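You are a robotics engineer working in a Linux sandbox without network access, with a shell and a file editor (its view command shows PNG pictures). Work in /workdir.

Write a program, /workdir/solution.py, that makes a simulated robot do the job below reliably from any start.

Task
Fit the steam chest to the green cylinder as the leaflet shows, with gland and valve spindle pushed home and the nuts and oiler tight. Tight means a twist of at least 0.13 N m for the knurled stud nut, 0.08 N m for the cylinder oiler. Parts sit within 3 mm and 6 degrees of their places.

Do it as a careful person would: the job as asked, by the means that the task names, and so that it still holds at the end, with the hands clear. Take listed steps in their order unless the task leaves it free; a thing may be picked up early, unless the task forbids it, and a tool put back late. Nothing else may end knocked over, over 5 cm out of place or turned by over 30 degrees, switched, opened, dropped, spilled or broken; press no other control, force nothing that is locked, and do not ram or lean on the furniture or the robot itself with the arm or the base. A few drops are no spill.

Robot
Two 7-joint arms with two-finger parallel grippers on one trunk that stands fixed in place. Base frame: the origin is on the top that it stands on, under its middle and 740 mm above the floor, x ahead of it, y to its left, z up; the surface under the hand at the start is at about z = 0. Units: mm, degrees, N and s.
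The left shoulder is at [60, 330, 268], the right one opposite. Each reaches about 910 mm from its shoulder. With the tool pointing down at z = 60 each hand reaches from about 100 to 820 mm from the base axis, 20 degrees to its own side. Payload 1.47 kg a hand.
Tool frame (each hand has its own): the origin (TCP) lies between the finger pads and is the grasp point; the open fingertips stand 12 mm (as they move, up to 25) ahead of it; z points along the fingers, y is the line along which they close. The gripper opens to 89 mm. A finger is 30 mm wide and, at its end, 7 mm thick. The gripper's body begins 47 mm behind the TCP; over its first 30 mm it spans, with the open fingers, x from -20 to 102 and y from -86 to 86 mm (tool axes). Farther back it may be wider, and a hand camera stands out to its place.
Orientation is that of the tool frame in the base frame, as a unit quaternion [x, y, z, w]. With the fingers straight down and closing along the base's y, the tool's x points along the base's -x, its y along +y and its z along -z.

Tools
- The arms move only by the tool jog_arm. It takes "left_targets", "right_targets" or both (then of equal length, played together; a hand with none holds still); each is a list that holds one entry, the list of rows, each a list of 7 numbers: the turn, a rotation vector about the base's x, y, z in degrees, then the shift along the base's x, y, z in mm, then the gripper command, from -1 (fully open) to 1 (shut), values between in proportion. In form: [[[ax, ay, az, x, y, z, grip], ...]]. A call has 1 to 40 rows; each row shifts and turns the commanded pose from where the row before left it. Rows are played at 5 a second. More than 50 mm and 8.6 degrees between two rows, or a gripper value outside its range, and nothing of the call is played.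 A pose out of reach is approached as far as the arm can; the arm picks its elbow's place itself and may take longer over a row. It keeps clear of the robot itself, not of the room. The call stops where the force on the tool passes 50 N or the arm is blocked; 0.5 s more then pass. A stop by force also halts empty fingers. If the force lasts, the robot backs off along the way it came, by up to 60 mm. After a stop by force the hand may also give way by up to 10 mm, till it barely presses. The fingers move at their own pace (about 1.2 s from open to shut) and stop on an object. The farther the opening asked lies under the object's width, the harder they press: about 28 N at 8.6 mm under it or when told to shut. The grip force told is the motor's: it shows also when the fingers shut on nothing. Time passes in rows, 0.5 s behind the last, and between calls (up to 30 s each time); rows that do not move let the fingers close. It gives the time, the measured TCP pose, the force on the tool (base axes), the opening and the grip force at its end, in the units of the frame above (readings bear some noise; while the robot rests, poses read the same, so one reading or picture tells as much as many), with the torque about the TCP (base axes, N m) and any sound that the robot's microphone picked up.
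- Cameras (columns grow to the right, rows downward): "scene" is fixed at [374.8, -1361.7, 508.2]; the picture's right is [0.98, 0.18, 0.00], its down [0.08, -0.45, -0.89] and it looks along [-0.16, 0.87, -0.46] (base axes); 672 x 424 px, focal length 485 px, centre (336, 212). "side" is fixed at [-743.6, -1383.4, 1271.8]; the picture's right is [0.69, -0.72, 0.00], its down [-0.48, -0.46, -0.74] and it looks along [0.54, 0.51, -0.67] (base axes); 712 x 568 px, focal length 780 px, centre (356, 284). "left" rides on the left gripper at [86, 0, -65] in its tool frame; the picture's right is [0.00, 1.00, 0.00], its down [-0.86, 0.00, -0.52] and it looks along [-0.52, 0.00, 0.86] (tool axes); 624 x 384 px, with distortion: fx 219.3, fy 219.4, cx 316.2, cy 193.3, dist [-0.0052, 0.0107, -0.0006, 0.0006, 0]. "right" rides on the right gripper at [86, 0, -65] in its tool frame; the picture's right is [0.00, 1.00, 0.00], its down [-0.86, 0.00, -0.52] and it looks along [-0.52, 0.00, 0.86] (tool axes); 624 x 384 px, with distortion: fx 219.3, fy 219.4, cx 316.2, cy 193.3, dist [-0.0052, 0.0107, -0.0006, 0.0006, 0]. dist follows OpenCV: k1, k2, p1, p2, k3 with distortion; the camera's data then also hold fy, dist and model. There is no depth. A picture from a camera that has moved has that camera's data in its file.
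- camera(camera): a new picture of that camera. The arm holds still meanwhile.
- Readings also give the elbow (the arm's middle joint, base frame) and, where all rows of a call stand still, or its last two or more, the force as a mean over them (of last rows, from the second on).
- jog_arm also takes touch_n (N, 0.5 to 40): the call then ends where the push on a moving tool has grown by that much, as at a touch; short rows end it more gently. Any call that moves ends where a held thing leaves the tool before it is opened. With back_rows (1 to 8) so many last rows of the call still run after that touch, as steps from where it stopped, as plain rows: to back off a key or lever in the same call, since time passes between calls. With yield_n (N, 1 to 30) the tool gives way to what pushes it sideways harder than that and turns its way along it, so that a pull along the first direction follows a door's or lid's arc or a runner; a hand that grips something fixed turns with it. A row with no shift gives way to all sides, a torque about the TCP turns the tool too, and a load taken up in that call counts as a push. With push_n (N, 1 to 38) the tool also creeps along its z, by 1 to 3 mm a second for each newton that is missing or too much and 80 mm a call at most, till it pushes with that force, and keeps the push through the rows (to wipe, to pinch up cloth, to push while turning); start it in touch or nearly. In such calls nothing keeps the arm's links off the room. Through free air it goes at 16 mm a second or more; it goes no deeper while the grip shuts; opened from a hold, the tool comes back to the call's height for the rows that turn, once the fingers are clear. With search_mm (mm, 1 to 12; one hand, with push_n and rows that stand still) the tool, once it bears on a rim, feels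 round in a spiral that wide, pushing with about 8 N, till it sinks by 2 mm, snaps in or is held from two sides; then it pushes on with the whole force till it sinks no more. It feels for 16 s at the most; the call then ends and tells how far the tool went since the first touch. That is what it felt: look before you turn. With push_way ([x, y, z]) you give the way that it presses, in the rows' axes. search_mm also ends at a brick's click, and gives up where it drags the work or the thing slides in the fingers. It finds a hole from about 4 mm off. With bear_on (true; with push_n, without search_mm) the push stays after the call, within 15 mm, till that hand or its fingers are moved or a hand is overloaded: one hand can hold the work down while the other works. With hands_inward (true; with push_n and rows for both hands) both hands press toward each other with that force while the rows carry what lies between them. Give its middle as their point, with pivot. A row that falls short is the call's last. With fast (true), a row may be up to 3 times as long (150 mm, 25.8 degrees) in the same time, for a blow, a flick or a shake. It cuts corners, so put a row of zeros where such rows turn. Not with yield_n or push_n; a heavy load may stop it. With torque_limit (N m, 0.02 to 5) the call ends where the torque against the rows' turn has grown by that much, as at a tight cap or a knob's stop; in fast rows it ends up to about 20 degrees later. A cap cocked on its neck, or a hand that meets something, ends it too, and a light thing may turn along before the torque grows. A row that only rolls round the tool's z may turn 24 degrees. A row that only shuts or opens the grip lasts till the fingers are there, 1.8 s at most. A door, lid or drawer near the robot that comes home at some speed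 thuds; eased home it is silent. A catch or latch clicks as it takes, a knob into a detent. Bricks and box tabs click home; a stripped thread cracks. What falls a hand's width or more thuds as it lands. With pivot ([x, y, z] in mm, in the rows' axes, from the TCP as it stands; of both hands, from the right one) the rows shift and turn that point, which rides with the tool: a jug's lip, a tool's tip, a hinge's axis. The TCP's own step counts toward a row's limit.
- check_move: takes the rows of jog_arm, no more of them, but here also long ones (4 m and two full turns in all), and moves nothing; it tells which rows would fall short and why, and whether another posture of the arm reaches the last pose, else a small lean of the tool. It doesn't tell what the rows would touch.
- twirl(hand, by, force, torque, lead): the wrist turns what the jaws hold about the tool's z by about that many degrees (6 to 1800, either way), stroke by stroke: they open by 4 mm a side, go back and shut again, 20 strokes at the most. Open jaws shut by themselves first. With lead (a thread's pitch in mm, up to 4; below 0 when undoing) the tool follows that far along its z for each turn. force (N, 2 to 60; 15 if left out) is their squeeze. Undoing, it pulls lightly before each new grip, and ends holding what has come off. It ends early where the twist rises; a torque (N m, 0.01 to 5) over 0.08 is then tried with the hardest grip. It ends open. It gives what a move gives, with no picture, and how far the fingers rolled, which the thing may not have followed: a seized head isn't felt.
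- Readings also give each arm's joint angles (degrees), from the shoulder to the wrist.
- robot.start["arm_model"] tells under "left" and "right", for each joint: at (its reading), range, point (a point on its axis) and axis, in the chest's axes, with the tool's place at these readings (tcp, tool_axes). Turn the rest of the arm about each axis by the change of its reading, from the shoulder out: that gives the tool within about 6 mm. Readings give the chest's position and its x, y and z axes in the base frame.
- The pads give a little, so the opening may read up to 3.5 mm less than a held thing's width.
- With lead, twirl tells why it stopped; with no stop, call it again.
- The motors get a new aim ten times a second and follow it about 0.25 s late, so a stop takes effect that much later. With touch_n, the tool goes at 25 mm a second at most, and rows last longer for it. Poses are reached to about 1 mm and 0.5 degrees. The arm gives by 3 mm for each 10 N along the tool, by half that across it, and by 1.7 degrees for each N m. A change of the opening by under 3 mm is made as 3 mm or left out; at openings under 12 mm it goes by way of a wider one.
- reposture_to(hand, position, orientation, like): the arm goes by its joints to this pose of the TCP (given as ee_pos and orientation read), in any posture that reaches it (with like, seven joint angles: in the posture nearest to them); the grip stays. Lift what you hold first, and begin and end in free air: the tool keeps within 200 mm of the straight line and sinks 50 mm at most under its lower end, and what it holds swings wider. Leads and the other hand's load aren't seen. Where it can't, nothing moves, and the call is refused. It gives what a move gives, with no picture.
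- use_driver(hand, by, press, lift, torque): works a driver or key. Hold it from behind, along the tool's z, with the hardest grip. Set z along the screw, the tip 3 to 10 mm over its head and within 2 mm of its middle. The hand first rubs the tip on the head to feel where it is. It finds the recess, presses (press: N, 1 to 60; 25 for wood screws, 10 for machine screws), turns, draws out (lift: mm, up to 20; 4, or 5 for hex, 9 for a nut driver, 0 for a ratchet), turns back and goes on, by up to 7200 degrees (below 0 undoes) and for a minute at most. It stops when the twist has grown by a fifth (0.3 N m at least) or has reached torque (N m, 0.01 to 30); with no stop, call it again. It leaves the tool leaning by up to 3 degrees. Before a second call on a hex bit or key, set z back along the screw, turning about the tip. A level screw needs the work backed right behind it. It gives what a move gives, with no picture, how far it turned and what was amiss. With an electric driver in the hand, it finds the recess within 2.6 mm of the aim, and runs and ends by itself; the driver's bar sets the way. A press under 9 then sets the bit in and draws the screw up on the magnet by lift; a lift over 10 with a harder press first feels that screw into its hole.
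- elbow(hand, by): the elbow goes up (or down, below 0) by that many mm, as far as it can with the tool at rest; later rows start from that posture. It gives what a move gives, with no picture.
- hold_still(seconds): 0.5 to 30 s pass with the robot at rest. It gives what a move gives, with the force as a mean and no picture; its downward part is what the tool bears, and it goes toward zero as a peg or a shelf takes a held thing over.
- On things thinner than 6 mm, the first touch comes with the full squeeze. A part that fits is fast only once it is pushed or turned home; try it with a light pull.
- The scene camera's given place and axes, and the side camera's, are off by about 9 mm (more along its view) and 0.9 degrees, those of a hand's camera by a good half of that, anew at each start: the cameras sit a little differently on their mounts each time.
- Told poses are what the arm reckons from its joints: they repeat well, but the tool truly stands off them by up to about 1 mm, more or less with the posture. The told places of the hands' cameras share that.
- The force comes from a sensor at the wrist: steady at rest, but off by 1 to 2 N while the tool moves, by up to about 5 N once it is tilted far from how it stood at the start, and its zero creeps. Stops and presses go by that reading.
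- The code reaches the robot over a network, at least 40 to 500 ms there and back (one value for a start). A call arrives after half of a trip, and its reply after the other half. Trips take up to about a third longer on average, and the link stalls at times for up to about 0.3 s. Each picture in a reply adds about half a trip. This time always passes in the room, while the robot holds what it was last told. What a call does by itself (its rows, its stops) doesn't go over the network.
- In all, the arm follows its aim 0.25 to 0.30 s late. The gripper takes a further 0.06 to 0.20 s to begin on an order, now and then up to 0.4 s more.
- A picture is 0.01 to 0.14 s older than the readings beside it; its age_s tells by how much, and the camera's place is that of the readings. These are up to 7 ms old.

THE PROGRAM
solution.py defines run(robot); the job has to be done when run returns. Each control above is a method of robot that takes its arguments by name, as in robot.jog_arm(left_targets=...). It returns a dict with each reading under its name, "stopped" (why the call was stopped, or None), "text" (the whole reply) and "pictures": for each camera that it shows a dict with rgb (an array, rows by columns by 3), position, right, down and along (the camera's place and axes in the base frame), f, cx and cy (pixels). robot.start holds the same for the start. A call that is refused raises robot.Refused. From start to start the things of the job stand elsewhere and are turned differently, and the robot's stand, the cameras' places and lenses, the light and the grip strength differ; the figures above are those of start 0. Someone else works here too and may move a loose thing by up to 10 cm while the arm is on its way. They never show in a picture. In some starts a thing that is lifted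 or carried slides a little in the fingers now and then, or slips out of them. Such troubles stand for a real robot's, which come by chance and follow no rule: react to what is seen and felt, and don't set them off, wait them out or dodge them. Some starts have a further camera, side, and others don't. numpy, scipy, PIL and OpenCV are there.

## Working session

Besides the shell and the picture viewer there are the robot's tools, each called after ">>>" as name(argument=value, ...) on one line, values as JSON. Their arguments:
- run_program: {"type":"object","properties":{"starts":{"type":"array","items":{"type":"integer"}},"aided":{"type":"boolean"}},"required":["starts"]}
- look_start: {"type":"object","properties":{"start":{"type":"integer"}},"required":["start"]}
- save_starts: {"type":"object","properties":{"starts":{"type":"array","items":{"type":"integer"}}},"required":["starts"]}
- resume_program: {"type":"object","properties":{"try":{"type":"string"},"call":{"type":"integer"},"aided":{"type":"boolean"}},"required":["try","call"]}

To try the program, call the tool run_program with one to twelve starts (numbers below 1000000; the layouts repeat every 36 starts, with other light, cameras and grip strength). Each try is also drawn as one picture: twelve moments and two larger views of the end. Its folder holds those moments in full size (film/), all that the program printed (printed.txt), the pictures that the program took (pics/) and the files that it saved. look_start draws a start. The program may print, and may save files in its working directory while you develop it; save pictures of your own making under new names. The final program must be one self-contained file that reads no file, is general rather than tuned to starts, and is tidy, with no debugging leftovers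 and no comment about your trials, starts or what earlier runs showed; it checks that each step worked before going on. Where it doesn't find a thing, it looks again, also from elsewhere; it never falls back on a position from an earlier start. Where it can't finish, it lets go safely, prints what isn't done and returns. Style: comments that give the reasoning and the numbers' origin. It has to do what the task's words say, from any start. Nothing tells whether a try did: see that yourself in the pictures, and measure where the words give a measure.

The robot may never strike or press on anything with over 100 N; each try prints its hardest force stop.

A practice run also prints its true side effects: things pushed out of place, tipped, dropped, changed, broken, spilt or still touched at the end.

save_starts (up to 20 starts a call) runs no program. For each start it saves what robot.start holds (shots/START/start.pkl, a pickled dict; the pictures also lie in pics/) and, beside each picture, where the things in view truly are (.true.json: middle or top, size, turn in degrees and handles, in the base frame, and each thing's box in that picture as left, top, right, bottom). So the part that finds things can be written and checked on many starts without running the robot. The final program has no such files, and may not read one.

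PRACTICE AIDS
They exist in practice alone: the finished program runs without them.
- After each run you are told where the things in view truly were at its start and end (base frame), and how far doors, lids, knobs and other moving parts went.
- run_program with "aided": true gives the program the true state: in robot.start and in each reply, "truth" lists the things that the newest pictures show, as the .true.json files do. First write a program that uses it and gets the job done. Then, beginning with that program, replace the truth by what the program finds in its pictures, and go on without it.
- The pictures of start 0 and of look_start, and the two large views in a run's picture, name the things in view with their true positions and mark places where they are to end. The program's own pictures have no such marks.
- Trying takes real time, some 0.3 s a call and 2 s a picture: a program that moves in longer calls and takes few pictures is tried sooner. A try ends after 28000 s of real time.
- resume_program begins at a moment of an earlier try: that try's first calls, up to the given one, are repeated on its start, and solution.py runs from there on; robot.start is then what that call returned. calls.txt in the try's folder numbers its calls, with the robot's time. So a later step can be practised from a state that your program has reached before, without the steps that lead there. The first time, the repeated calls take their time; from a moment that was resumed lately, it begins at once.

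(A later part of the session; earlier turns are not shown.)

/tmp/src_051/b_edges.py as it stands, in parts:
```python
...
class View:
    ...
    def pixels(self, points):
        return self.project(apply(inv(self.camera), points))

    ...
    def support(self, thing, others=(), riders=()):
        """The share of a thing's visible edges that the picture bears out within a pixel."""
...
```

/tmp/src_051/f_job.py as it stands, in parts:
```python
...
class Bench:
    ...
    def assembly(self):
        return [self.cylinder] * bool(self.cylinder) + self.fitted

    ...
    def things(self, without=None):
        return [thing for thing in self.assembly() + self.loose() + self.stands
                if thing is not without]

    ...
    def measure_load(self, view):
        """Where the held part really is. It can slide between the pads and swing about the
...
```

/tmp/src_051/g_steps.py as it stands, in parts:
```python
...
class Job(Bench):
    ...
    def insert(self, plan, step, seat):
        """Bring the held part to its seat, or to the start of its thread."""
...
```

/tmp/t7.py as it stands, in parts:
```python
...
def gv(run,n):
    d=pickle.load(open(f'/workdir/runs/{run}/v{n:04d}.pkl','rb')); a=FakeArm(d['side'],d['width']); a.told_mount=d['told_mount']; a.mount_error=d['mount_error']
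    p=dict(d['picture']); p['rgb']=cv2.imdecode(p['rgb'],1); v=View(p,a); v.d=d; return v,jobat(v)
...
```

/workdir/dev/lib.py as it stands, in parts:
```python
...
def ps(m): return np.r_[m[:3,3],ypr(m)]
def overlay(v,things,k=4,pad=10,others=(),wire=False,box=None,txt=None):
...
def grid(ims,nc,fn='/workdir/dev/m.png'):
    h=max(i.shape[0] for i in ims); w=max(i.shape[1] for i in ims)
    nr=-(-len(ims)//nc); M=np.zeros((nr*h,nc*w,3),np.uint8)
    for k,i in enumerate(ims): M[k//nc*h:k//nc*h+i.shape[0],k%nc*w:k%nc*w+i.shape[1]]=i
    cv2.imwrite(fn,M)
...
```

```bash
cd /workdir; awk '/===== 2 the slide valve cpu 48/{f=1} f' runs/051_start19/log.txt | grep -v "every row is in reach" | sed 's/the force on the tool changed by as much as was asked.*/TOUCH/; s/jog_a //; s/, /,/g; s/  */ /g' | cut -c1-190 | sed -n 12,125p; cat dev/lib.py; cat /tmp/t7.py
```

```text
166 357s l 39 [514.2 209.2 90.2 -67.2 0. -0.3] e [0.1 0.7 0.4] F [0.3,0.0,0.3] T [-0.02,0.01,0.01] w 41.7 J7 130.0 el 544 
167 camera left
169 361s l 2 [512.1 210.1 85.5 -66.7 -0.1 -0.1] e [-1.4 1.7 -0.3] F [0.0,0.1,0.2] T [-0.03,0.0,0.0] w 41.7 J7 130.5 el 544 
 # grasp valve (array([0.,1.,0.]),28) [513.49 208.38 30.77 -66.81 0. 0. ] 0.0
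170 364s l 14 {'touch_n': 6} [513. 209.4 30.8 -66.7 -0.1 -0.1] e [-0.5 1. 0. ] F [0.0,0.2,0.2] T [-0.04,0.01,0.01] w 41.7 J7 132.1 el 527 
171 366s l 1 [513. 209.6 30.9 -66.7 -0.1 -0.2] e [-0.4 1. 0.1] F [0.3,0.3,0.4] T [-0.05,0.05,0.0] w 28.3 J7 132.1 el 527 
172 367s l 2 [512.7 209.5 36.6 -66.7 -0.1 -0.2] e [-0.7 0.9 -0.2] F [0.0,0.3,-1.2] T [-0.05,-0.01,0.0] w 28.3 J7 131.9 el 529 
173 369s l 4 [512.1 209.8 63.3 -66.7 -0.1 -0.1] e [-1.3 1.2 0.5] F [0.2,0.2,-1.3] T [-0.03,0.02,0.01] w 28.3 J7 131.0 el 538 
175 375s l 28 [296.5 -39.3 169.1 90.3 0.1 -0.1] e [-1.1 0.2 0.4] F [0.1,0.3,-1.1] T [-0.05,0.02,0.01] w 28.3 J7 -33.4 el 562 
176 camera left
 # assembly [296.97 -84.18 -0.11 -90.04 -0.01 -0.05] 0.82 359
177 377s l 3 [296.2 -85.6 169.4 90. -0.9 -0.2] e [-1. 0. 0.6] F [0.2,0.1,-1.1] T [-0.03,0.03,0.0] w 28.3 J7 -26.2 el 555 
178 380s l 11 {'touch_n': 5} [295.7 -84.9 116.1 90. -0.9 -0.2] e [-1.5 0.7 -0.4] F [0.1,0.4,-0.9] T [-0.05,-0.01,0.0] w 28.3 J7 -21.0 el 545 
179 381s l 1 [297.3 -85.6 116.5 90. -0.9 -0.2] e [-0.6 0.5 0.1] F [-0.1,0.3,-1.3] T [-0.05,-0.03,0.0] w 28.3 J7 -21.1 el 545 
180 camera left
 # assembly [296.86 -84.37 -0.23 -89.9 -0.01 -0.05] 0.75 183
181 383s l 1 [297.5 -84.4 115.9 90. -0.9 -0.2] e [-0.6 0.9 -0.5] F [0.0,0.4,-1.0] T [-0.06,-0.01,0.0] w 28.3 J7 -21.2 el 545 
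182 384s l 1 {'touch_n': 5} [297.5 -84.5 116. 90. -0.9 -0.2] e [-0.6 0.8 -0. ] F [-0.1,0.2,-1.2] T [-0.03,-0.03,0.0] w 28.3 J7 -21.2 el 545 
183 385s l 1 [298. -85.8 116.2 90. -1.2 -0.1] e [-0.5 -0.1 0.2] F [-0.1,-0.2,-1.4] T [-0.01,0.02,0.0] w 28.3 J7 -21.3 el 545 
184 386s l 1 [298.1 -85.6 116.4 90. -1.3 0. ] e [-0.5 -0.3 0.4] F [0.1,0.2,-1.4] T [-0.03,0.02,0.01] w 28.3 J7 -21.6 el 545 
185 388s l 9 {'touch_n': 3} [298.2 -85.6 111.3 90. -1.3 -0.2] e [-0.4 -0.3 5.7] F [0.4,0.2,0.1] T [-0.03,0.0,0.01] w 28.3 J7 -21.1 el 544 stopped in row 7 (left hand): TOUCH
 # slide valve 3.3 [ 0.3 0. 1.5 0. -0.02 0. ]
186 393s l 24 {'push_n': 3,'push_way': [-0.0,-0.0,-1.0]} [297.4 -85. 109.5 90.3 -1.5 -0.1] e [-0.8 0.6 -1.8] F [-1.9,-1.5,2.6] T [-0.03,-0.01,-0.05] w 28.3 J7 -20.8 el 544 
187 394s l 1 [297.7 -84.6 109.5 90. -1.3 -0.2] e [-0.1 1.3 0. ] F [-1.1,0.2,0.8] T [-0.05,-0.02,0.03] w 28.3 J7 -21.1 el 544 
188 396s l 5 {'touch_n': 3} [297.7 -84.7 109.5 89.9 -1.4 -0.1] e [-0.1 1.2 5.3] F [-0.2,0.0,0.5] T [0.0,-0.01,0.02] w 28.3 J7 -21.1 el 544 stopped in row 2 (left hand): TOUCH
 # slide valve 1.5 [-0.3 -0.2 1.9 0.03 -0.03 0.01]
189 397s l 1 [297.5 -85.7 109.4 90. -1.1 0.1] e [-0.5 -0.5 -0.1] F [-2.3,1.2,0.6] T [0.07,0.03,0.04] w 28.3 J7 -20.8 el 543 
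190 398s l 1 [297.5 -85.8 109.4 90. -1.1 0.1] e [-1. -1. -0.1] F [-2.6,1.5,1.0] T [0.05,0.01,0.05] w 28.3 J7 -20.8 el 543 
191 398s l 1 [297.5 -85.7 109.5 90. -1.1 0.1] e [-1.5 -1.3 0. ] F [-2.8,0.1,0.5] T [-0.01,0.04,0.04] w 28.3 J7 -21.0 el 543 
192 400s l 1 [298.8 -85.1 109.2 90. -1.1 0.1] e [-0.2 -0.7 -0.3] F [-0.1,0.2,0.2] T [-0.03,-0.02,0.03] w 40.0 J7 -21.2 el 543 
193 401s l 3 [299.3 -85.2 119.5 90. -1.1 0.1] e [ 0.3 -0.8 0. ] F [0.1,0.2,-0.1] T [-0.04,0.0,0.01] w 40.0 J7 -22.1 el 545 
194 403s l 3 [298.3 -85.4 154.3 90. -1.2 0.1] e [-0.6 -1. -0.2] F [-0.1,0.2,-0.2] T [-0.02,-0.01,0.0] w 40.0 J7 -25.1 el 552 
196 405s l 2 [296.8 -40. 157.2 90.4 0.1 0.4] e [-0.1 -0.7 -0.6] F [0.1,0.0,0.2] T [0.02,0.01,0.01] w 88.8 J7 -32.9 el 561 
197 camera left
 # assembly [297.14 -84.39 -0.16 -89.89 0.03 0.06] 0.77 329
 # seated valve [0.43 1.5 0.15] 0.5229845352700908 0.92 0.85
199 409s l 12 [257.2 -84.7 179.7 -0.2 0.1 -0.1] e [ 0.3 -0.3 0.9] F [0.1,0.2,0.2] T [-0.01,0.01,0.0] w 88.8 J7 -114.7 el 560 
200 camera left
 # assembly [297.39 -84.51 0.09 -89.78 -0.05 0.03] 0.84 317
 # seated valve [0.33 1.41 0.05] 0.11946636640933576 0.93 0.5
 # SETBACK the valve is not in its place
===== 2 the slide valve cpu 57 real 405
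202 410s l 1 [ 257.5 -104.2 184. 0.5 0.1 -0.1] e [ 0.1 0.4 -0.1] F [0.2,0.1,-0.1] T [0.0,0.01,0.01] w 88.8 J7 -110.5 el 556 
203 camera left
 # assembly [297.52 -84.37 -0.07 -89.82 -0.02 0.03] 0.83 309
205 419s l 32 [ 160.6 689.2 299.7 -119.8 -0. -0.3] e [ 0.6 -0.8 -0.3] F [0.1,0.2,0.0] T [-0.03,0.01,0.02] w 88.8 J7 -12.9 el 561 
207 425s r 22 [299.1 -85.6 163.1 90.2 0.2 -0. ] e [ 0.6 -0.9 0.2] F [0.1,0.2,-0.1] T [-0.04,0.01,-0.01] w 42.0 J7 96.3 el 470 
208 camera right
 # assembly [294.52 -85.68 0.11 -89.84 -0.01 -0.02] 0.7 324
210 428s r 1 [296.5 -86.7 162.9 89.7 0.1 -0.1] e [ 0.5 -0.6 -0. ] F [0.0,0.2,0.0] T [-0.04,0.0,-0.01] w 42.0 J7 96.8 el 468 
 # grasp valve (array([0.,1.,0.]),28) [296.15 -86.05 107.92 89.45 0. -0.15] 0.0
211 432s r 14 {'touch_n': 6} [296.4 -87.1 108.3 89.8 0.2 0. ] e [ 0.2 -1. 0.4] F [0.1,0.2,-0.1] T [-0.03,0.02,-0.01] w 42.0 J7 95.1 el 474 
212 433s r 1 [296.1 -86.8 108.3 89.7 -0.1 -0.6] e [-0.1 -0.5 0.3] F [0.5,-0.3,0.1] T [-0.03,0.04,-0.01] w 28.3 J7 95.4 el 473 
213 434s r 2 [295.8 -86.9 113.7 89.7 -0.1 -0.6] e [-0.4 -0.6 -0.3] F [-0.1,0.2,-1.5] T [-0.06,0.0,-0.01] w 28.3 J7 95.6 el 472 
214 436s r 4 [295.5 -87. 140.6 89.7 -0.1 -0.6] e [-0.6 -0.7 0.6] F [-0.2,-0.2,-1.5] T [0.01,-0.02,-0.01] w 28.3 J7 96.8 el 471 
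216 438s r 3 [297.3 -39.7 168.4 89.9 -0.2 -0.1] e [ 0. -0.3 0.5] F [0.0,0.0,-1.5] T [-0.01,0.0,-0.01] w 28.3 J7 102.2 el 472 
217 camera right
 # assembly [294.56 -85.78 -0.04 -89.87 -0. -0.01] 0.78 349
218 440s r 3 [296.7 -84.5 168.5 90.4 -0.6 0. ] e [ 0.1 -0.3 0.5] F [-0.1,0.3,-1.3] T [-0.07,-0.01,-0.01] w 28.3 J7 97.5 el 471 
219 443s r 11 {'touch_n': 5} [296.6 -84.6 114.9 90.4 -0.6 0.1] e [ 0. -0.4 -0.3] F [0.1,0.4,-1.4] T [-0.07,0.02,-0.01] w 28.3 J7 95.5 el 473 
220 444s r 1 [296.7 -84.7 115.2 90.4 -0.6 0. ] e [ 0.1 -0.7 0.1] F [0.2,0.4,-1.5] T [-0.07,0.03,-0.01] w 28.3 J7 95.5 el 473 
221 445s r 1 [296.8 -83.6 115.8 90.4 -0.6 0.1] e [0.3 0. 0.7] F [0.1,0.4,-1.7] T [-0.08,0.02,-0.02] w 28.3 J7 95.6 el 473 
222 446s r 1 [296.5 -84.8 115.4 90.4 -0.6 0. ] e [ 0.2 -0.7 0.3] F [0.5,0.2,-1.3] T [-0.05,0.07,-0.01] w 28.3 J7 95.5 el 473 
223 camera right
 # assembly [294.54 -85.73 0.19 -89.88 -0.01 -0.01] 0.74 192
224 447s r 1 [296.5 -84.5 115.8 90.4 -1.3 -0.3] e [-0.2 -0.3 0.2] F [0.2,0.3,-1.5] T [-0.06,0.03,-0.01] w 28.3 J7 96.1 el 471 
225 448s r 1 {'touch_n': 5} [296.4 -84.5 115.7 90.4 -1.3 -0.2] e [-0.3 -0.3 0.1] F [0.3,0.1,-1.6] T [-0.03,0.04,-0.01] w 28.3 J7 96.1 el 471 
226 449s r 1 [296.4 -84.5 115.8 90.4 -1.3 -0.2] e [-0.4 -0.4 0.2] F [0.0,0.0,-1.4] T [-0.01,0.01,-0.01] w 28.3 J7 96.1 el 471 
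227 450s r 1 [296.8 -83.5 116. 90.4 -1.3 -0.2] e [-0.2 0.4 0.4] F [0.2,0.4,-1.5] T [-0.09,0.02,-0.01] w 28.3 J7 96.1 el 471 
228 451s r 1 [296.6 -84.5 115.5 90.4 -1.3 -0.2] e [-0.3 -0. -0.1] F [0.3,0.3,-1.5] T [-0.07,0.05,-0.02] w 28.3 J7 96.0 el 471 
229 454s r 9 {'touch_n': 3} [296.9 -83.8 108.7 90.4 -1.2 -0.2] e [-0. 0.7 3.1] F [0.0,0.0,0.2] T [-0.02,0.01,-0.01] w 28.3 J7 95.8 el 472 stopped in row 9 (right hand): TOUCH
 # slide valve 1.1 [-0.3 -0.3 1.7 0.05 -0.04 0.01]
230 455s r 1 [296.2 -84.9 108.9 90.4 -1.2 -0.2] e [-0.5 -0.7 0.2] F [0.3,0.4,-0.1] T [0.0,0.02,-0.01] w 28.3 J7 95.7 el 472 
231 456s r 1 [296.9 -83.9 108.7 90.3 -1.3 -0.3] e [-0.2 -0.3 0. ] F [-0.2,-0.2,0.2] T [-0.05,0.0,-0.01] w 28.3 J7 95.9 el 472 
232 457s r 1 [296.9 -83.9 108.7 90.3 -1.3 -0.3] e [-0. 0. 0.] F [0.1,0.0,0.0] T [-0.07,0.03,-0.02] w 28.3 J7 95.9 el 472 
233 459s r 1 [296.8 -83.9 107.7 90.3 -1.2 -0.2] e [-0.1 0. -1. ] F [0.2,0.3,-0.2] T [-0.06,0.02,-0.01] w 40.0 J7 95.8 el 472 
234 460s r 3 [296.7 -84.5 117.6 90.4 -1.3 -0.3] e [-0.2 -0.6 -1.1] F [0.0,0.0,-0.4] T [-0.01,0.02,-0.02] w 40.0 J7 96.2 el 472 
235 462s r 3 [296.4 -83.9 153.7 90.4 -1.2 -0.2] e [-0.3 0. 0. ] F [0.2,0.2,-0.6] T [-0.05,0.03,-0.02] w 40.0 J7 97.6 el 471 
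237 464s r 2 [297.3 -39.4 157.3 89.8 -0.1 -0.1] e [-0. 0.1 -0.8] F [0.4,0.0,-0.2] T [-0.02,0.06,-0.01] w 88.8 J7 102.6 el 476 
238 camera right
 # assembly [294.78 -85.4 0.07 -89.85 0.04 0.03] 0.79 319
 # seated valve [-2.09 1.46 0.16] 0.19777378418834293 0.89 0.84
240 466s r 3 [ 297.3 -124.7 179. 90.4 -0. -0.2] e [-0.3 -0.3 -0. ] F [0.3,0.2,-0.2] T [-0.05,0.05,-0.01] w 88.8 J7 92.8 el 467 
241 camera right
 # assembly [294.41 -85.58 0.3 -89.94 0.05 -0.04] 0.75 327
 # seated valve [-2.02 1.52 0.09] 0.30727585312124905 0.95 0.87
 # SETBACK the valve is not in its place
===== 2 the slide valve cpu 60 real 450
243 475s r 36 [ 254.6 -107. 184.2 -0. 0. 0.1] e [ 0.1 -1.3 -0.1] F [0.2,0.1,-0.3] T [-0.03,0.03,-0.01] w 88.8 J7 -136.3 el 542 
244 camera right
 # assembly [294.57 -85.82 -0.04 -89.79 -0.03 0.01] 0.79 323
246 484s r 36 [297.5 -85.3 162.9 89.5 -0. 0.2] e [ 1.5 -1.6 -0.3] F [0.1,0.2,-0.1] T [-0.04,0.02,-0.01] w 42.3 J7 100.5 el 488 
247 camera right
 # assembly [294.55 -85.7 -0.02 -89.78 -0.05 0.02] 0.7 328
249 487s r 1 [297.5 -85.4 163. 90.2 0. 0.2] e [ 1.4 -1.8 -0.2] F [-0.1,0.4,0.0] T [-0.06,-0.01,-0.02] w 42.3 J7 99.9 el 489 
 # grasp valve (array([0.,1.,0.]),28) [296.04 -83.63 108.16 90.14 0. 0.04] 0.0
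250 490s r 14 {'touch_n': 6} [296.6 -84.8 108.3 90.2 0. 0.2] e [ 0.6 -1.2 0.1] F [0.2,-0.1,-0.2] T [0.01,0.05,-0.01] w 42.3 J7 98.1 el 494 
251 492s r 1 [296.6 -84.7 108.4 90.2 0. 0.2] e [ 0.4 -0.8 0.2] F [0.1,0.0,-0.1] T [-0.02,0.04,-0.01] w 28.3 J7 98.1 el 494 
252 494s r 2 [297.3 -84.4 115. 90.2 0. 0.2] e [ 1.1 -0.5 0.8] F [0.1,0.1,-1.6] T [-0.03,0.04,-0.01] w 28.3 J7 98.4 el 494 
253 496s r 4 [297.1 -84.7 142. 90.2 0. 0.2] e [ 0.9 -0.8 1.8] F [0.2,0.2,-1.8] T [-0.04,0.04,-0.01] w 28.3 J7 99.3 el 490 
255 502s r 25 [ 295. -133.3 168.8 -90.1 0.1 0.1] e [ 0.3 -2.4 1. ] F [0.1,0.1,-1.4] T [-0.02,0.02,-0.01] w 28.3 J7 -62.6 el 543 
256 camera right
 # assembly [294.19 -86.31 -0.03 -89.79 -0.08 -0.05] 0.74 387
257 504s r 3 [294.8 -86.5 168.9 -89.7 0.6 -0.2] e [-0.1 -1.1 0.9] F [0.3,0.0,-1.5] T [-0.01,0.05,-0.01] w 28.3 J7 -55.9 el 554 
258 507s r 11 {'touch_n': 5} [294.7 -87. 116.4 -89.8 0.6 -0.2] e [-0.2 -1.6 0.7] F [0.1,0.2,-1.3] T [-0.04,0.04,-0.01] w 28.3 J7 -54.2 el 561 
259 508s r 1 [295.1 -85.9 116. -89.7 0.6 -0.1] e [ 0.1 -1.2 0.1] F [0.3,0.1,-1.4] T [-0.01,0.07,-0.01] w 28.3 J7 -54.0 el 561 
260 509s r 1 [295. -86. 115.9 -89.7 0.6 -0.2] e [ 0.2 -1.7 0. ] F [0.4,0.0,-1.5] T [-0.01,0.08,-0.01] w 28.3 J7 -54.0 el 561 
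261 510s r 1 [294.5 -84.7 116.2 -89.7 0.6 -0.1] e [-0.2 -1. 0.3] F [0.3,0.0,-1.3] T [0.0,0.05,-0.01] w 28.3 J7 -53.8 el 561 
262 camera right
 # assembly [294.39 -85.96 -0.08 -89.78 -0.08 -0.07] 0.84 167
263 511s r 1 [295.2 -86.1 115.7 -89.7 1.1 -0.4] e [ 0.2 -1.1 -0.2] F [0.3,0.3,-1.4] T [-0.05,0.06,-0.02] w 28.3 J7 -53.5 el 561 
264 512s r 1 {'touch_n': 5} [295.3 -86.1 116.2 -89.7 1. -0.3] e [ 0.3 -1.1 0.6] F [0.3,0.2,-1.2] T [-0.03,0.05,-0.02] w 28.3 J7 -53.6 el 561 
265 513s r 1 [294.3 -84.8 115.5 -89.7 1.1 -0.2] e [-0.6 -0.5 -0.3] F [0.1,0.1,-1.5] T [-0.03,0.03,-0.01] w 28.3 J7 -53.3 el 561 
266 514s r 1 [295.6 -85.3 115.8 -89.8 1. -0.3] e [ 0.1 -0.9 0. ] F [0.2,0.0,-1.5] T [-0.01,0.04,-0.02] w 28.3 J7 -53.4 el 561 
import glob,pickle,sys,os,json,time
src=''.join(open(f).read() for f in sorted(glob.glob('/workdir/src/*.py')))
open('/tmp/prog.py','w').write(src)
exec(compile(src,'/tmp/prog.py','exec'))
np.set_printoptions(precision=2,suppress=True,linewidth=170)
MOUNT=rigid(Rotation.from_matrix(np.array([[0,1,0],[-.857,0,-.515],[-.515,0,.857]]).T).as_matrix(),[86,0,-65])
class FakeArm:
    def __init__(s,side='right',width=89): s.side=side; s.width=width; s.told_mount=MOUNT; s.mount_error=np.eye(4); s.mat_colour=np.array([-0.25,0,4.4])
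def ypr(m):
    return Rotation.from_matrix(m[:3,:3]).as_euler('ZYX',degrees=True)
def ps(m): return np.r_[m[:3,3],ypr(m)]
def overlay(v,things,k=4,pad=10,others=(),wire=False,box=None,txt=None):
    U=[];W=[]
    for t in things:
        P,T=v.visible_edges(t,list(things)+list(others)); U.append(v.pixels(apply(t.pose,P))); W.append(v.pixels(apply(t.pose,t.shape.corners)))
    u=np.vstack(U); w=np.vstack(W)
    a=np.clip(w.min(0).astype(int)-pad,0,v.size-8); b=np.clip(w.max(0).astype(int)+pad,a+8,v.size)
    if box is not None: a=np.array(box[:2]); b=np.array(box[2:])
    if k is None: k=max(1,min(8,int(min(470/(b-a)[0],470/(b-a)[1])*4)/4))
    im=cv2.resize(v.rgb[a[1]:b[1],a[0]:b[0],::-1],None,fx=k,fy=k,interpolation=cv2.INTER_CUBIC)
    if wire:
        for t in things:
            for c,C,_ in t.shape.solids:
                h=cv2.convexHull((((v.pixels(apply(t.pose,C))-a+.5)*k-.5)*16).astype(np.int32)); cv2.polylines(im,[h],True,(0,255,255),1,16,4)
    for p in (u-a+.5)*k-.5: cv2.circle(im,(int(p[0]*16),int(p[1]*16)),20,(0,0,255),-1,16,4)
    if txt: cv2.putText(im,txt,(3,14),0,.45,(255,255,255),1,16)
    return im
def grid(ims,nc,fn='/workdir/dev/m.png'):
    h=max(i.shape[0] for i in ims); w=max(i.shape[1] for i in ims)
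    nr=-(-len(ims)//nc); M=np.zeros((nr*h,nc*w,3),np.uint8)
    for k,i in enumerate(ims): M[k//nc*h:k//nc*h+i.shape[0],k%nc*w:k%nc*w+i.shape[1]]=i
    cv2.imwrite(fn,M)
KIND={'green cylinder':'cylinder','copper gasket':'gasket','slide valve':'valve','steam chest':'chest','brass gland':'gland','valve spindle':'spindle','chest cover':'cover','knurled stud nut':'nut','cylinder oiler':'oiler'}
def from_truth(t):
    k=KIND.get(t['name'])
    if not k: return None
    R=pose(yaw=t['yaw'])
    if k=='oiler' and t['tilt']>45: R=pose(yaw=t['yaw']+180,pitch=86)
    mid=SHAPES[k].middle if k!='cylinder' else np.array([19,0,65])
    R[:3,3]=np.array(t['centre'])-R[:3,:3]@mid
    return Thing(k,R)
def load(run,cal=True):
    A={'left':FakeArm('left'),'right':FakeArm('right')}; V=[]
    for f in sorted(glob.glob(f'/workdir/runs/{run}/v*.pkl')):
        d=pickle.load(open(f,'rb')); a=A[d['side']]; a.width=d.get('width',89); a.told_mount=d.get('told_mount',MOUNT)
        if 'mount_error' in d: a.mount_error=d['mount_error']
        p=dict(d['picture']); p['rgb']=cv2.imdecode(p['rgb'],1); v=View(p,a); v.d=d; v.n=int(f[-8:-4]); v.truth=[x for x in map(from_truth,d['truth'] or []) if x]; v.run=run; V.append(v)
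    f=f'/workdir/runs/{run}/cal.pkl'
    if cal and os.path.exists(f):
        for h,m in pickle.load(open(f,'rb')).items(): A[h].mount_error=m
    return V,A
def world(V):
    o={}
    for v in V:
        for t in v.truth: o[(t.kind,tuple(t.centre.round()))]=t
    return list(o.values())
def note(*a): print('  #',*a)
def jobat(v):
    """a Job as it was when the picture was taken"""
    d=v.d; j=Job.__new__(Job); a=v.arm; a.mount_error=d['mount_error']; a.width=d['width']; a.in_hand=d['in_hand']; a.holding=None
    j.arms=[a]; j.parts=[]; j.fitted=[]; j.stands=[]; j.heights=None; j.columns=[]; j.bore_known=False
    for k,p,s in d['things']:
        t=Thing(k,p)
        if k=='cylinder': j.cylinder=t
        elif k in('rack','rest'): j.stands.append(t)
        elif s is None or isinstance(s,str): j.parts.append(t); t.lost=s=='lost'
        else:
            t.step=STEPS[s] if np.ndim(s)==0 else min([x for x in STEPS if x.kind==k],key=lambda x:norm(x.seats[0][:3,3]-s[:3,3])); j.fitted.append(t)
    j.fitted.sort(key=lambda t:[x.name for x in STEPS].index(t.step.name))
    if d['holding']: a.holding=min([t for t in j.parts if t.kind==d['holding']],key=lambda t:norm(t.centre-v.tool[:3,3]))
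    return j
def getv(run,n):
    return [v for v in load(run)[0] if v.n==n][0]
def state(run,name):
    f=glob.glob(f'/workdir/runs/{run}/{name}*.pkl'); f.sort(key=lambda x:int(x.split('_')[-1][:-4])); st=pickle.load(open(f[0],'rb'))
    job=Job.__new__(Job); job.arms=[]
    for side,d in zip(('left','right'),st['arms']):
        a=Arm.__new__(Arm); a.__dict__.update(d); a.side=side; a.holding=a.in_hand=a.way_out=a.taken_from=None; a.calibrated=True; job.arms.append(a)
    job.left,job.right=job.arms
    job.cylinder=Thing('cylinder',st['cyl']); job.parts=[]; job.fitted=[]; job.stands=[Thing(k,p) for k,p in st['stands']]; job.searches=0; job.ready=True
    for k,p,lost,s,sd in st['parts']:
        t=Thing(k,p); t.lost=lost; t.step=None if s is None else STEPS[s]; t.stand=None if sd is None else job.stands[sd]; (job.parts if s is None else job.fitted).append(t)
    job.heights=np.kron(st['heights'],np.ones((5,5))).astype(np.float32); job.bore_known=st['bore']
    return job
def tp(m): return np.r_[m[:3,3],attitude(m)]
def hmap(job,box=(-100,700,-800,500),k=1):
    z=job.ground().z; c=Ground.CORNER; z=z[box[0]-c[0]:box[1]-c[0],box[2]-c[1]:box[3]-c[1]]
    im=cv2.applyColorMap(np.clip(np.sqrt(z/200)*255,0,255).astype(np.uint8),cv2.COLORMAP_TURBO)[::-1,::-1].copy()
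    for t in job.loose():
        cv2.putText(im,t.kind[:4],(int(box[3]-t.centre[1]),int(box[1]-t.centre[0])),0,.4,(255,255,255),1,16)
    return cv2.resize(im,None,fx=k,fy=k,interpolation=cv2.INTER_AREA)
import sys; sys.path.insert(0,'/workdir/dev')
from lib import *
def gv(run,n):
    d=pickle.load(open(f'/workdir/runs/{run}/v{n:04d}.pkl','rb')); a=FakeArm(d['side'],d['width']); a.told_mount=d['told_mount']; a.mount_error=d['mount_error']
    p=dict(d['picture']); p['rgb']=cv2.imdecode(p['rgb'],1); v=View(p,a); v.d=d; return v,jobat(v)
if __name__=='__main__':
  ims=[]
  for run,n in (('050_start3',229),('050_start3',232),('044_start1',206),('045_start12',165),('045_start0',236),('045_start41',196),('045_start8',169),('044_start41',254)):
    v,j=gv(run,n); g=v.arm.holding or [t for t in j.parts if t.kind=='gland'][0]
    if not v.arm.holding:
        j.measure_assembly(v); row=[]
        for r in range(-30,30,6):
            g.pose=j.cylinder.pose@STEPS[3].seats[0]@pose(roll=r); x,y,z=j.cylinder.pose[:3,:3].T
            v.scan(g,lattice((x,3,.5),(y,1,.5)),[ORIGIN],j.things()); fit_edges([v],{g:[.7,.7,.7,3,1,1]},j.things(),reaches=(2,1.5)); row.append((v.support(g,j.things()),g.pose))
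        print(run,n,np.array([r[0] for r in row])); g.pose=max(row,key=lambda r:r[0])[1]
    c=v.pixels(g.centre).astype(int); box=np.clip(np.r_[c-35,c+35],0,np.r_[v.size,v.size]); ims.append(overlay(v,[g],k=5,box=box,others=j.things(),txt=run+str(n)))
  grid(ims,4)
```

```bash
cd /workdir; cat src/b_edges.py
```

```text
# ------------------------------------------------------------------------------------------
# Pictures, and poses from their edges
# ------------------------------------------------------------------------------------------
def camera_pose(picture):
    axes = np.array([picture["right"], picture["down"], picture["along"]], float).T
    return rigid(Rotation.from_matrix(axes).as_matrix(), picture["position"])


def ramp(values, zero, one):
    return np.clip((values - zero) / (one - zero), 0, 1)


class View:
    """A picture from a hand's camera. The arm's current correction of the camera's mount is
    applied whenever the view is used, so earlier views gain from a later calibration."""

    def __init__(self, picture, arm):
        self.arm, self.rgb = arm, picture["rgb"]
        self.told = camera_pose(picture)
        self.tool = self.told @ inv(arm.told_mount)
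        self.hand = Thing("hand", self.tool, hand_shape(round(arm.width), False))
        self.focal = np.array([picture["f"], picture.get("fy", picture["f"])], float)
        self.middle = np.array([picture["cx"], picture["cy"]], float)
        self.distortion = np.array(picture.get("dist", np.zeros(5)), float)
        self.size = np.array(self.rgb.shape[1::-1])

    @property
    def camera(self):
        return self.told @ self.arm.mount_error

    def project(self, points):
        """Pixels of points that are given in the camera's frame."""
        depth = np.maximum(points[..., 2], 1.0)
        x, y = np.clip(points[..., 0] / depth, -3, 3), np.clip(points[..., 1] / depth, -3, 3)
        k1, k2, p1, p2, k3 = self.distortion[:5]
        r = np.minimum(x * x + y * y, 3.5)      # the lens model holds to the picture's corner
        radial = 1 + r * (k1 + r * (k2 + r * k3))
        return np.stack([x * radial + 2 * p1 * x * y + p2 * (r + 2 * x * x),
                         y * radial + 2 * p2 * x * y + p1 * (r + 2 * y * y)],
                        -1) * self.focal + self.middle

    def pixels(self, points):
        return self.project(apply(inv(self.camera), points))

    def inside(self, pixels, border=3):
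        return ((pixels >= border) & (pixels < self.size - 1 - border)).all(-1)

    def rays(self, pixels):
        (fx, fy), (cx, cy) = self.focal, self.middle
        flat = cv2.undistortPoints(np.array(pixels, float).reshape(-1, 1, 2), np.array(
            [[fx, 0, cx], [0, fy, cy], [0, 0, 1]]), self.distortion)[:, 0]
        return np.c_[flat, np.ones(len(flat))] @ self.camera[:3, :3].T

    def on_level(self, pixel, z):
        ray, eye = self.rays(pixel)[0], self.camera[:3, 3]
        return eye + ray * (z - eye[2]) / min(ray[2], -1e-3)

    def channels(self):
        """Brightness and two colour differences. Colour counts more, since shadows and
        highlights make edges in brightness that are no edges of a part."""
        r, g, b = cv2.split(cv2.GaussianBlur(self.rgb.astype(np.float32), (0, 0), 0.6))
        return [(r + g + b) / 3, 1.2 * (r - b), 2 * g - r - b]

    def grain(self):
        """Each pixel's edge as a complex number: twice the angle of its normal, and a size
        that levels off at 1 for a clear edge."""
        smooth = [cv2.GaussianBlur(c, (0, 0), 0.8) for c in self.channels]
        slopes = [cv2.Sobel(c, -1, 1, 0) / 8 + 1j * cv2.Sobel(c, -1, 0, 1) / 8 for c in smooth]
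        energy = sum(np.abs(s) ** 2 for s in slopes)
        return sum(s * s for s in slopes) / (energy + 4 * np.sqrt(energy) + 4)

    def colours(self):
        """How much each pixel looks like each material, from 0 to 1. Colours are taken as
        ratios, and against the blue mat's, which cancels the light and the camera's cast."""
        r, g, b = cv2.split(np.log(cv2.GaussianBlur(self.rgb.astype(np.float32), (0, 0), 0.7) + 4))
        features = np.dstack([r - b, 2 * g - r - b, (r + g + b) / 3])
        samples = features[::3, ::3].reshape(-1, 3)
        blue = samples[(samples[:, 0] < -0.12) & (samples[:, 1] < 0.2)]
        if len(blue) > 0.05 * len(samples):
            mat = np.median(blue, 0)
            for _ in range(3):
                mat = np.median(samples[norm((samples - mat) * (1, 1, 0.2), axis=1) < 0.15], 0)
            self.arm.mat_colour = mat
        warmth, greenness, light = np.moveaxis(features - self.arm.mat_colour, -1, 0)
        hue = greenness / np.maximum(warmth, 0.2)
        green = ramp(greenness - 0.6 * warmth, 0.06, 0.18)
        warm = ramp(warmth, 0.3, 0.5) * (1 - green)
        brown = warm * ramp(hue, 0.32, 0.2) * ramp(hue, -0.16, -0.06)
        return {"mat": ramp(np.hypot(warmth, 1.5 * greenness), 0.2, 0.1),
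                "green": green,
                "steel": ramp(warmth, 0.08, 0.17) * ramp(light, -0.25, 0.1) * (1 - warm - green),
                "brass": np.maximum(warm * ramp(hue, 0.14, 0.26),
                                    ramp(light, 0.6, 0.9) * ramp(warmth, 0.35, 0.55)),
                "copper": warm * ramp(hue, -0.02, -0.1),
                "bronze": brown * ramp(warmth, 0.5, 0.8),
                "wood": brown}

    def paint(self, thing, canvas, corner=(0, 0), ink=None):
        """Draw a thing on a canvas whose first pixel is the picture's pixel at corner: in the
        given ink, or else each solid in the number of its colour."""
        world = apply(thing.pose, thing.shape.corners)
        pixels = (16 * (self.pixels(world) - corner)).astype(np.int32)
        parts = [(world[rows, 2].max().round(), i) for i, rows in enumerate(thing.shape.spans)]
        for _, i in sorted(parts):
            number = COLOURS.index(thing.shape.solids[i][0]) + 1 if ink is None else ink
            cv2.fillConvexPoly(canvas, cv2.convexHull(pixels[thing.shape.spans[i]]), number,
                               shift=4)

    def unhidden(self, others=()):
        """The pixels that neither the hand nor one of the other things covers."""
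        canvas = np.zeros(self.rgb.shape[:2], np.uint8)
        self.paint(self.hand, canvas, ink=1)
        canvas = cv2.dilate(canvas, np.ones((13, 9)))   # so near, 1 mm of error is 4 pixels
        for thing in others:
            if apply(inv(self.camera), thing.centre)[2] > 0:
                self.paint(thing, canvas, ink=1)
        return canvas == 0

    def shows(self, points, others=()):
        """Which points are in the picture, and behind neither the hand nor another thing."""
        shows = self.inside(self.pixels(points))
        for other, grow in [(self.hand, 1.0)] + [(other, 0.3) for other in others]:
            back = inv(other.pose)
            shows &= ~other.shape.hides(apply(back, self.camera[:3, 3]), apply(back, points), grow)
        return shows

    def visible_edges(self, thing, others=(), riders=()):
        """Points and directions, in the thing's frame, of those of its edges that show, and
        of those of any things that ride on it."""
        eye = apply(inv(thing.pose), self.camera[:3, 3])
        points, ways = thing.shape.outline(eye)
        shows = ~thing.shape.hides(eye, points, -0.3) & self.shows(
            apply(thing.pose, points), [other for other in others if other is not thing])
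        points, ways = points[shows], ways[shows]
        for rider in riders:
            relative, more = inv(thing.pose) @ rider.pose, self.visible_edges(rider, others)
            points = np.vstack([points, apply(relative, more[0])])
            ways = np.vstack([ways, more[1] @ relative[:3, :3].T])
        return points, ways

    def sample(self, colour, points):
        """How much the picture looks like a colour at those of the points that lie in it."""
        pixels = self.pixels(points)
        column, row = pixels[self.inside(pixels)].round().astype(int).T
        return self.colours[colour][row, column]

    def pixels_and_normals(self, at, points, ways):
        pixels = self.pixels(apply(at, points))
        along = unit(self.pixels(apply(at, points + 0.1 * ways)) - pixels)
        return pixels, along[:, ::-1] * (1, -1)

    def edges_near(self, pixels, normals, reach):
        """The offset of the clearest edge within reach along each normal, or NaN."""
        step = 0.25
        offsets = np.arange(-reach - 0.5, reach + 0.6, step)
        probe = pixels[:, None] + offsets[:, None] * normals[:, None]
        values = np.stack([map_coordinates(c, (probe[..., 1], probe[..., 0]), order=3,
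                                           mode="nearest", prefilter=False)
                           for c in self.channels], -1)
        slope, offsets = norm(values[:, 4:] - values[:, :-4], axis=2), offsets[2:-2]
        before, here, after = slope[:, :-2], slope[:, 1:-1], slope[:, 2:]
        peaks = (here >= before) & (here > after) & (here > 4)
        best = (peaks * here * np.exp(-(offsets[1:-1] / reach) ** 2)).argmax(1)
        i = np.arange(len(pixels))
        a, b, c = before[i, best], here[i, best], after[i, best]
        summit = offsets[best + 1] + step * 0.5 * (a - c) / np.minimum(a - 2 * b + c, -1e-6)
        return np.where(peaks[i, best], summit, np.nan)

    def support(self, thing, others=(), riders=()):
        """The share of a thing's visible edges that the picture bears out within a pixel."""
        points, ways = self.visible_edges(thing, others, riders)
        if len(points) < 8:
            return 0.0
        pixels, normals = self.pixels_and_normals(thing.pose, points, ways)
        column, row = pixels.round().astype(int).T
        aligned = (self.grain[row, column] * (normals @ (1, -1j)) ** 2).real > 0.15
        return float(np.mean(aligned & (np.abs(self.edges_near(pixels, normals, 2)) < 1)))

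    def scan(self, thing, shifts, turns, others=(), riders=()):
        """Try every shift with every turn (about the thing's middle, in the base's axes) and
        move the thing, with its riders, to where their edges lie best on the picture's."""
        points, ways = self.visible_edges(thing, others, riders)
        if len(points) < 8:
            return
        keep = np.linspace(0, len(points) - 1, min(len(points), 160)).astype(int)
        points, ways, shifts = points[keep], ways[keep], np.array(shifts, float)
        to_camera, centre, best = inv(self.camera), thing.centre, (-np.inf, None)
        for degrees in turns:
            at = rigid(turn(degrees), centre) @ pose(-centre) @ thing.pose
            normals = self.pixels_and_normals(at, points, ways)[1]
            pixels = self.project(apply(to_camera @ at, points)
                                  + (shifts @ to_camera[:3, :3].T)[:, None])
            column, row = np.moveaxis(np.clip(pixels + 0.5, 0, self.size - 1).astype(int), -1, 0)
            scores = (self.grain[row, column] * (normals @ (1, -1j)) ** 2).real.mean(1)
            if scores.max() > best[0]:
                best = scores.max(), moved(at, shifts[scores.argmax()])
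        carry(thing, riders, best[1])


def carry(thing, riders, to):
    motion = to @ inv(thing.pose)
    for one in (thing, *riders):
        one.pose = motion @ one.pose


def lattice(*axes):
    """All sums of multiples of some directions; each is given as (direction, range, step)."""
    lines = [np.arange(-reach, reach + step / 2, step)[:, None] * way for way, reach, step in axes]
    return np.array([sum(parts) for parts in itertools.product(*lines)])


def fit_edges(views, spreads, others=(), reaches=(3, 2, 1.5), mount_spread=None):
    """Move things until their edges lie on the pictures' edges.

    spreads gives for each thing how far it is expected to be off: three shifts and three
    turns in its own axes, or a matrix whose columns are such motions. A fitted part moves
    with the cylinder as well. With mount_spread the camera's mount is corrected too."""
    things = list(spreads)
    starts = [thing.pose for thing in things]
    motions = [np.diag(s) if np.ndim(s) == 1 else np.array(s) for s in spreads.values()]
    arm = views[0].arm
    if mount_spread is not None:
        starts.append(arm.mount_error)
        motions.append(np.diag(mount_spread))
    ends = np.cumsum([m.shape[1] for m in motions])
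    everything = things + [o for o in others if o not in spreads]

    def place(x):
        steps = [motion @ part for motion, part in zip(motions, np.split(x, ends[:-1]))]
        poses = [start @ rigid(turn(step[3:]), step[:3]) for start, step in zip(starts, steps)]
        carried = np.eye(4)
        for thing, start, at in zip(things, starts, poses):
            if thing.kind == "cylinder":
                carried = at @ inv(start)
            thing.pose = at if thing.step is None else carried @ at
        if mount_spread is not None:
            arm.mount_error = poses[-1]

    def misses(x, matches):
        place(x)
        return np.concatenate([((view.pixels(apply(thing.pose, points)) - found) * normals).sum(1)
                               for view, thing, points, found, normals in matches])

    x = np.zeros(ends[-1])
    for reach in reaches:
        matches = []
        for view, thing in itertools.product(views, things):
            points, ways = view.visible_edges(thing, everything)
            pixels, normals = view.pixels_and_normals(thing.pose, points, ways)
            offsets = view.edges_near(pixels, normals, reach)
            ok = np.isfinite(offsets)
            matches.append((view, thing, points[ok],
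                            pixels[ok] + offsets[ok, None] * normals[ok], normals[ok]))
        miss = misses(x, matches)
        slopes = np.array([(misses(x + 0.01 * e, matches) - miss) / 0.01
                           for e in np.eye(len(x))]).T
        step = np.zeros(len(x))
        for scale in reach * np.array([0.6, 0.4, 0.3, 0.25, 0.25, 0.25]):
            # Neighbouring points share their errors, so each counts as if good to 0.7 pixels.
            weights = 1 / (1 + ((miss + slopes @ step) / scale) ** 2) / 0.7 ** 2
            step = -np.linalg.solve(slopes.T * weights @ slopes + np.eye(len(x)),
                                    slopes.T @ (weights * miss) + x)
        x += step
        place(x)


def match(view, part, shifts, turns, spread, others):
    """Search for a part about its pose and fit it; returns its support. The gland is gripped by
    two corners of its hexagon and may roll off them, so it is tried at every roll."""
    start, results = part.pose, []
    for roll in sorted(range(-24, 31, 6), key=abs) if part.kind == "gland" else [0]:
        part.pose = start @ pose(roll=roll)
        view.scan(part, shifts, turns, others)
        fit_edges([view], {part: spread}, others, reaches=(2.5, 2, 1.5))
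        results.append((view.support(part, others), part.pose))
    support, part.pose = max(results, key=lambda result: result[0])
    return support


def calibrate(views, anchor):
    """Correct the camera's mount from views of one thing that lies level on the bench, taken
    with the wrist turned different ways. Returns how well the views then agree with it."""
    arm, rows, seen = views[0].arm, [], []
    guess = anchor.pose
    for view in views:
        copy = anchor.at(guess)
        # The mount is off by up to 15 mm, and so was the camera that found the thing.
        view.scan(copy, lattice((X, 28, 2), (Y, 28, 2), (Z, 16, 4)), lattice((Z, 4, 4)))
        fit_edges([view], {copy: [3, 3, 3, 1, 1, 3]}, reaches=(4, 3, 2, 1.5))
        if view.support(copy) > 0.5:
            # It seems to lie off its true place by the mount's shift, turned with the camera.
            rows.append(np.c_[np.eye(3)[:, :2], -view.camera[:3, :3]])
            seen.append((view, copy))
    if len(seen) < 3:
        return 0.0
    seeming = np.concatenate([copy.centre - anchor.centre * Z for _, copy in seen])
    x = np.linalg.lstsq(np.vstack(rows), seeming, rcond=0.02)[0]
    arm.mount_error = arm.mount_error @ pose(x[2:])
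    anchor.pose = moved(anchor.pose, (*(x[:2] - anchor.centre[:2]), 0),
                        difference(anchor.pose, seen[0][1].pose)[1] * Z)
    views = [view for view, _ in seen]
    fit_edges(views, {anchor: [3, 3, 0, 0, 0, 2]}, reaches=(5, 4, 3, 2, 1.5, 1.5),
              mount_spread=[5, 5, 5, 1, 1, 1])
    return min(view.support(anchor) for view in views)
```

```bash
cd /workdir; cat > /tmp/t8.py <<'E'
import sys; sys.path.insert(0,'/tmp')
from t7 import *
ims=[]
for n in (176,180,217,223,256,262):
    v,j=gv('051_start19',n); a=v.arm; g=a.holding
    b=a.in_hand.copy(); print(n,'before',ps(b)); print(j.measure_load(v),'after ',ps(a.in_hand), v.support(g,j.assembly()))
    c=v.pixels(g.centre).astype(int); box=np.clip(np.r_[c-50,c+50],0,np.r_[v.size,v.size]); ims.append(overlay(v,[g],k=5,box=box,others=j.things(),txt=str(n)))
grid(ims,3)
E
python /tmp/t8.py; python dev/w1.py 051_start19 | head -30; grep -n '"valve"' -A14 src/a_shapes.py | head -60
```

```text
176 before [ -0.    -0.    30.77   0.     0.   180.  ]
True after  [ -2.     0.14  30.61  -0.06  -0.94 179.99] 0.9210526315789473
180 before [ -2.     0.14  30.61  -0.06  -0.94 179.99]
True after  [ -1.51   1.17  30.22   0.05  -1.09 179.95] 0.7
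217 before [  0.02   0.    29.77   0.     0.06 180.  ]
True after  [ -0.13  -0.85  29.39   0.11  -0.73 179.9 ] 0.9038461538461539
223 before [ -0.13  -0.85  29.39   0.11  -0.73 179.9 ]
True after  [ -0.45  -0.71  29.54   0.24  -1.2  179.84] 0.8
256 before [ -0.03   0.    29.77  -0.    -0.11 180.  ]
True after  [ -0.63  -0.51  29.78   0.07   0.62 179.94] 0.8947368421052632
262 before [ -0.63  -0.51  29.78   0.07   0.62 179.94]
True after  [ -0.56  -0.41  29.75   0.     0.83 179.88] 0.868421052631579
{'name': 'copper gasket', 'centre': [297.0, -85.0, 79.0], 'size': [96.0, 58.0, 2.0], 'yaw': 90.0, 'tilt': 0, 'foot_top_z': [78.0, 80.0]}
{'name': 'steam chest', 'centre': [288.0, 81.0, 13.0], 'size': [96.0, 58.0, 26.0], 'yaw': 141.0, 'tilt': 0, 'foot_top_z': [0.0, 26.0]}
{'name': 'slide valve', 'centre': [297.0, -87.0, 89.0], 'size': [30.0, 28.0, 22.0], 'yaw': 91.0, 'tilt': 0, 'foot_top_z': [78.0, 100.0]}
{'name': 'brass gland', 'centre': [379.0, -221.0, 10.0], 'size': [26.0, 23.0, 20.0], 'yaw': -126.0, 'tilt': 0, 'foot_top_z': [0.0, 20.0]}
{'name': 'valve spindle', 'centre': [191.0, -351.0, 25.0], 'size': [128.0, 15.0, 15.0], 'yaw': -106.0, 'tilt': 15, 'foot_top_z': [16.0, 34.0]}
{'name': 'copper gasket', 'centre': [320.0, 239.0, 21.0], 'size': [96.0, 58.0, 2.0], 'yaw': -84.0, 'tilt': 0, 'foot_top_z': [20.0, 22.0]}
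{'name': 'chest cover', 'centre': [404.0, 157.0, 13.0], 'size': [96.0, 58.0, 26.0], 'yaw': -2.0, 'tilt': 0, 'foot_top_z': [0.0, 26.0]}
{'name': 'cylinder oiler', 'centre': [390.0, -94.0, 12.0], 'size': [26.0, 26.0, 38.0], 'yaw': -78.0, 'tilt': 86, 'foot_top_z': [-2.0, 27.0]}
{'name': 'knurled stud nut', 'centre': [209.0, -462.0, 6.0], 'size': [18.0, 18.0, 12.0], 'yaw': -120.0, 'tilt': 0, 'foot_top_z': [0.0, 12.0]}
{'name': 'knurled stud nut', 'centre': [446.0, -58.0, 6.0], 'size': [18.0, 18.0, 12.0], 'yaw': 150.0, 'tilt': 0, 'foot_top_z': [0.0, 12.0]}
{'name': 'knurled stud nut', 'centre': [471.0, -382.0, 6.0], 'size': [18.0, 18.0, 12.0], 'yaw': -56.0, 'tilt': 0, 'foot_top_z': [0.0, 12.0]}
{'name': 'knurled stud nut', 'centre': [186.0, -132.0, 6.0], 'size': [18.0, 18.0, 12.0], 'yaw': 64.0, 'tilt': 0, 'foot_top_z': [0.0, 12.0]}
{'name': 'green cylinder', 'centre': [296.0, -104.0, 65.0], 'size': [162.0, 100.0, 130.0], 'yaw': -90.0, 'tilt': 0, 'foot_top_z': [0.0, 130.0]}
{'name': 'spindle rest', 'centre': [190.0, -354.0, 14.0], 'size': [100.0, 35.0, 27.0], 'yaw': -106.0, 'tilt': 0, 'foot_top_z': [0.0, 27.0]}
{'name': 'steel spoke', 'centre': [256.0, 581.0, 22.0], 'size': [90.0, 16.0, 4.0], 'yaw': 1.0, 'tilt': 0, 'foot_top_z': [20.0, 24.0]}
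{'name': 'leaflet', 'centre': [602.0, -102.0, 133.0], 'size': [420.0, 193.0, 265.0], 'yaw': -90.0, 'tilt': 0, 'foot_top_z': [0.0, 265.0]}
375:SHAPES = {"cylinder": cylinder_shape(), "gasket": gasket_shape(), "valve": valve_shape(),
376-          "chest": chest_shape(), "gland": gland_shape(), "spindle": spindle_shape(),
377-          "cover": cover_shape(), "nut": nut_shape(), "oiler": oiler_shape(),
378-          "rack": rack_shape(), "rest": rest_shape()}
379-
380-FULL_OPENING = 89
381-
382-
383-def tip_reach(opening):
384-    """How far the fingertips stand ahead of the TCP: they swing on 55 mm links, and are
385-    12 mm ahead when fully open and 25 mm at the most."""
386-    return np.sqrt(55 ** 2 - (opening / 2 - 9) ** 2) - 30
387-
388-
389-@functools.lru_cache(maxsize=None)
```

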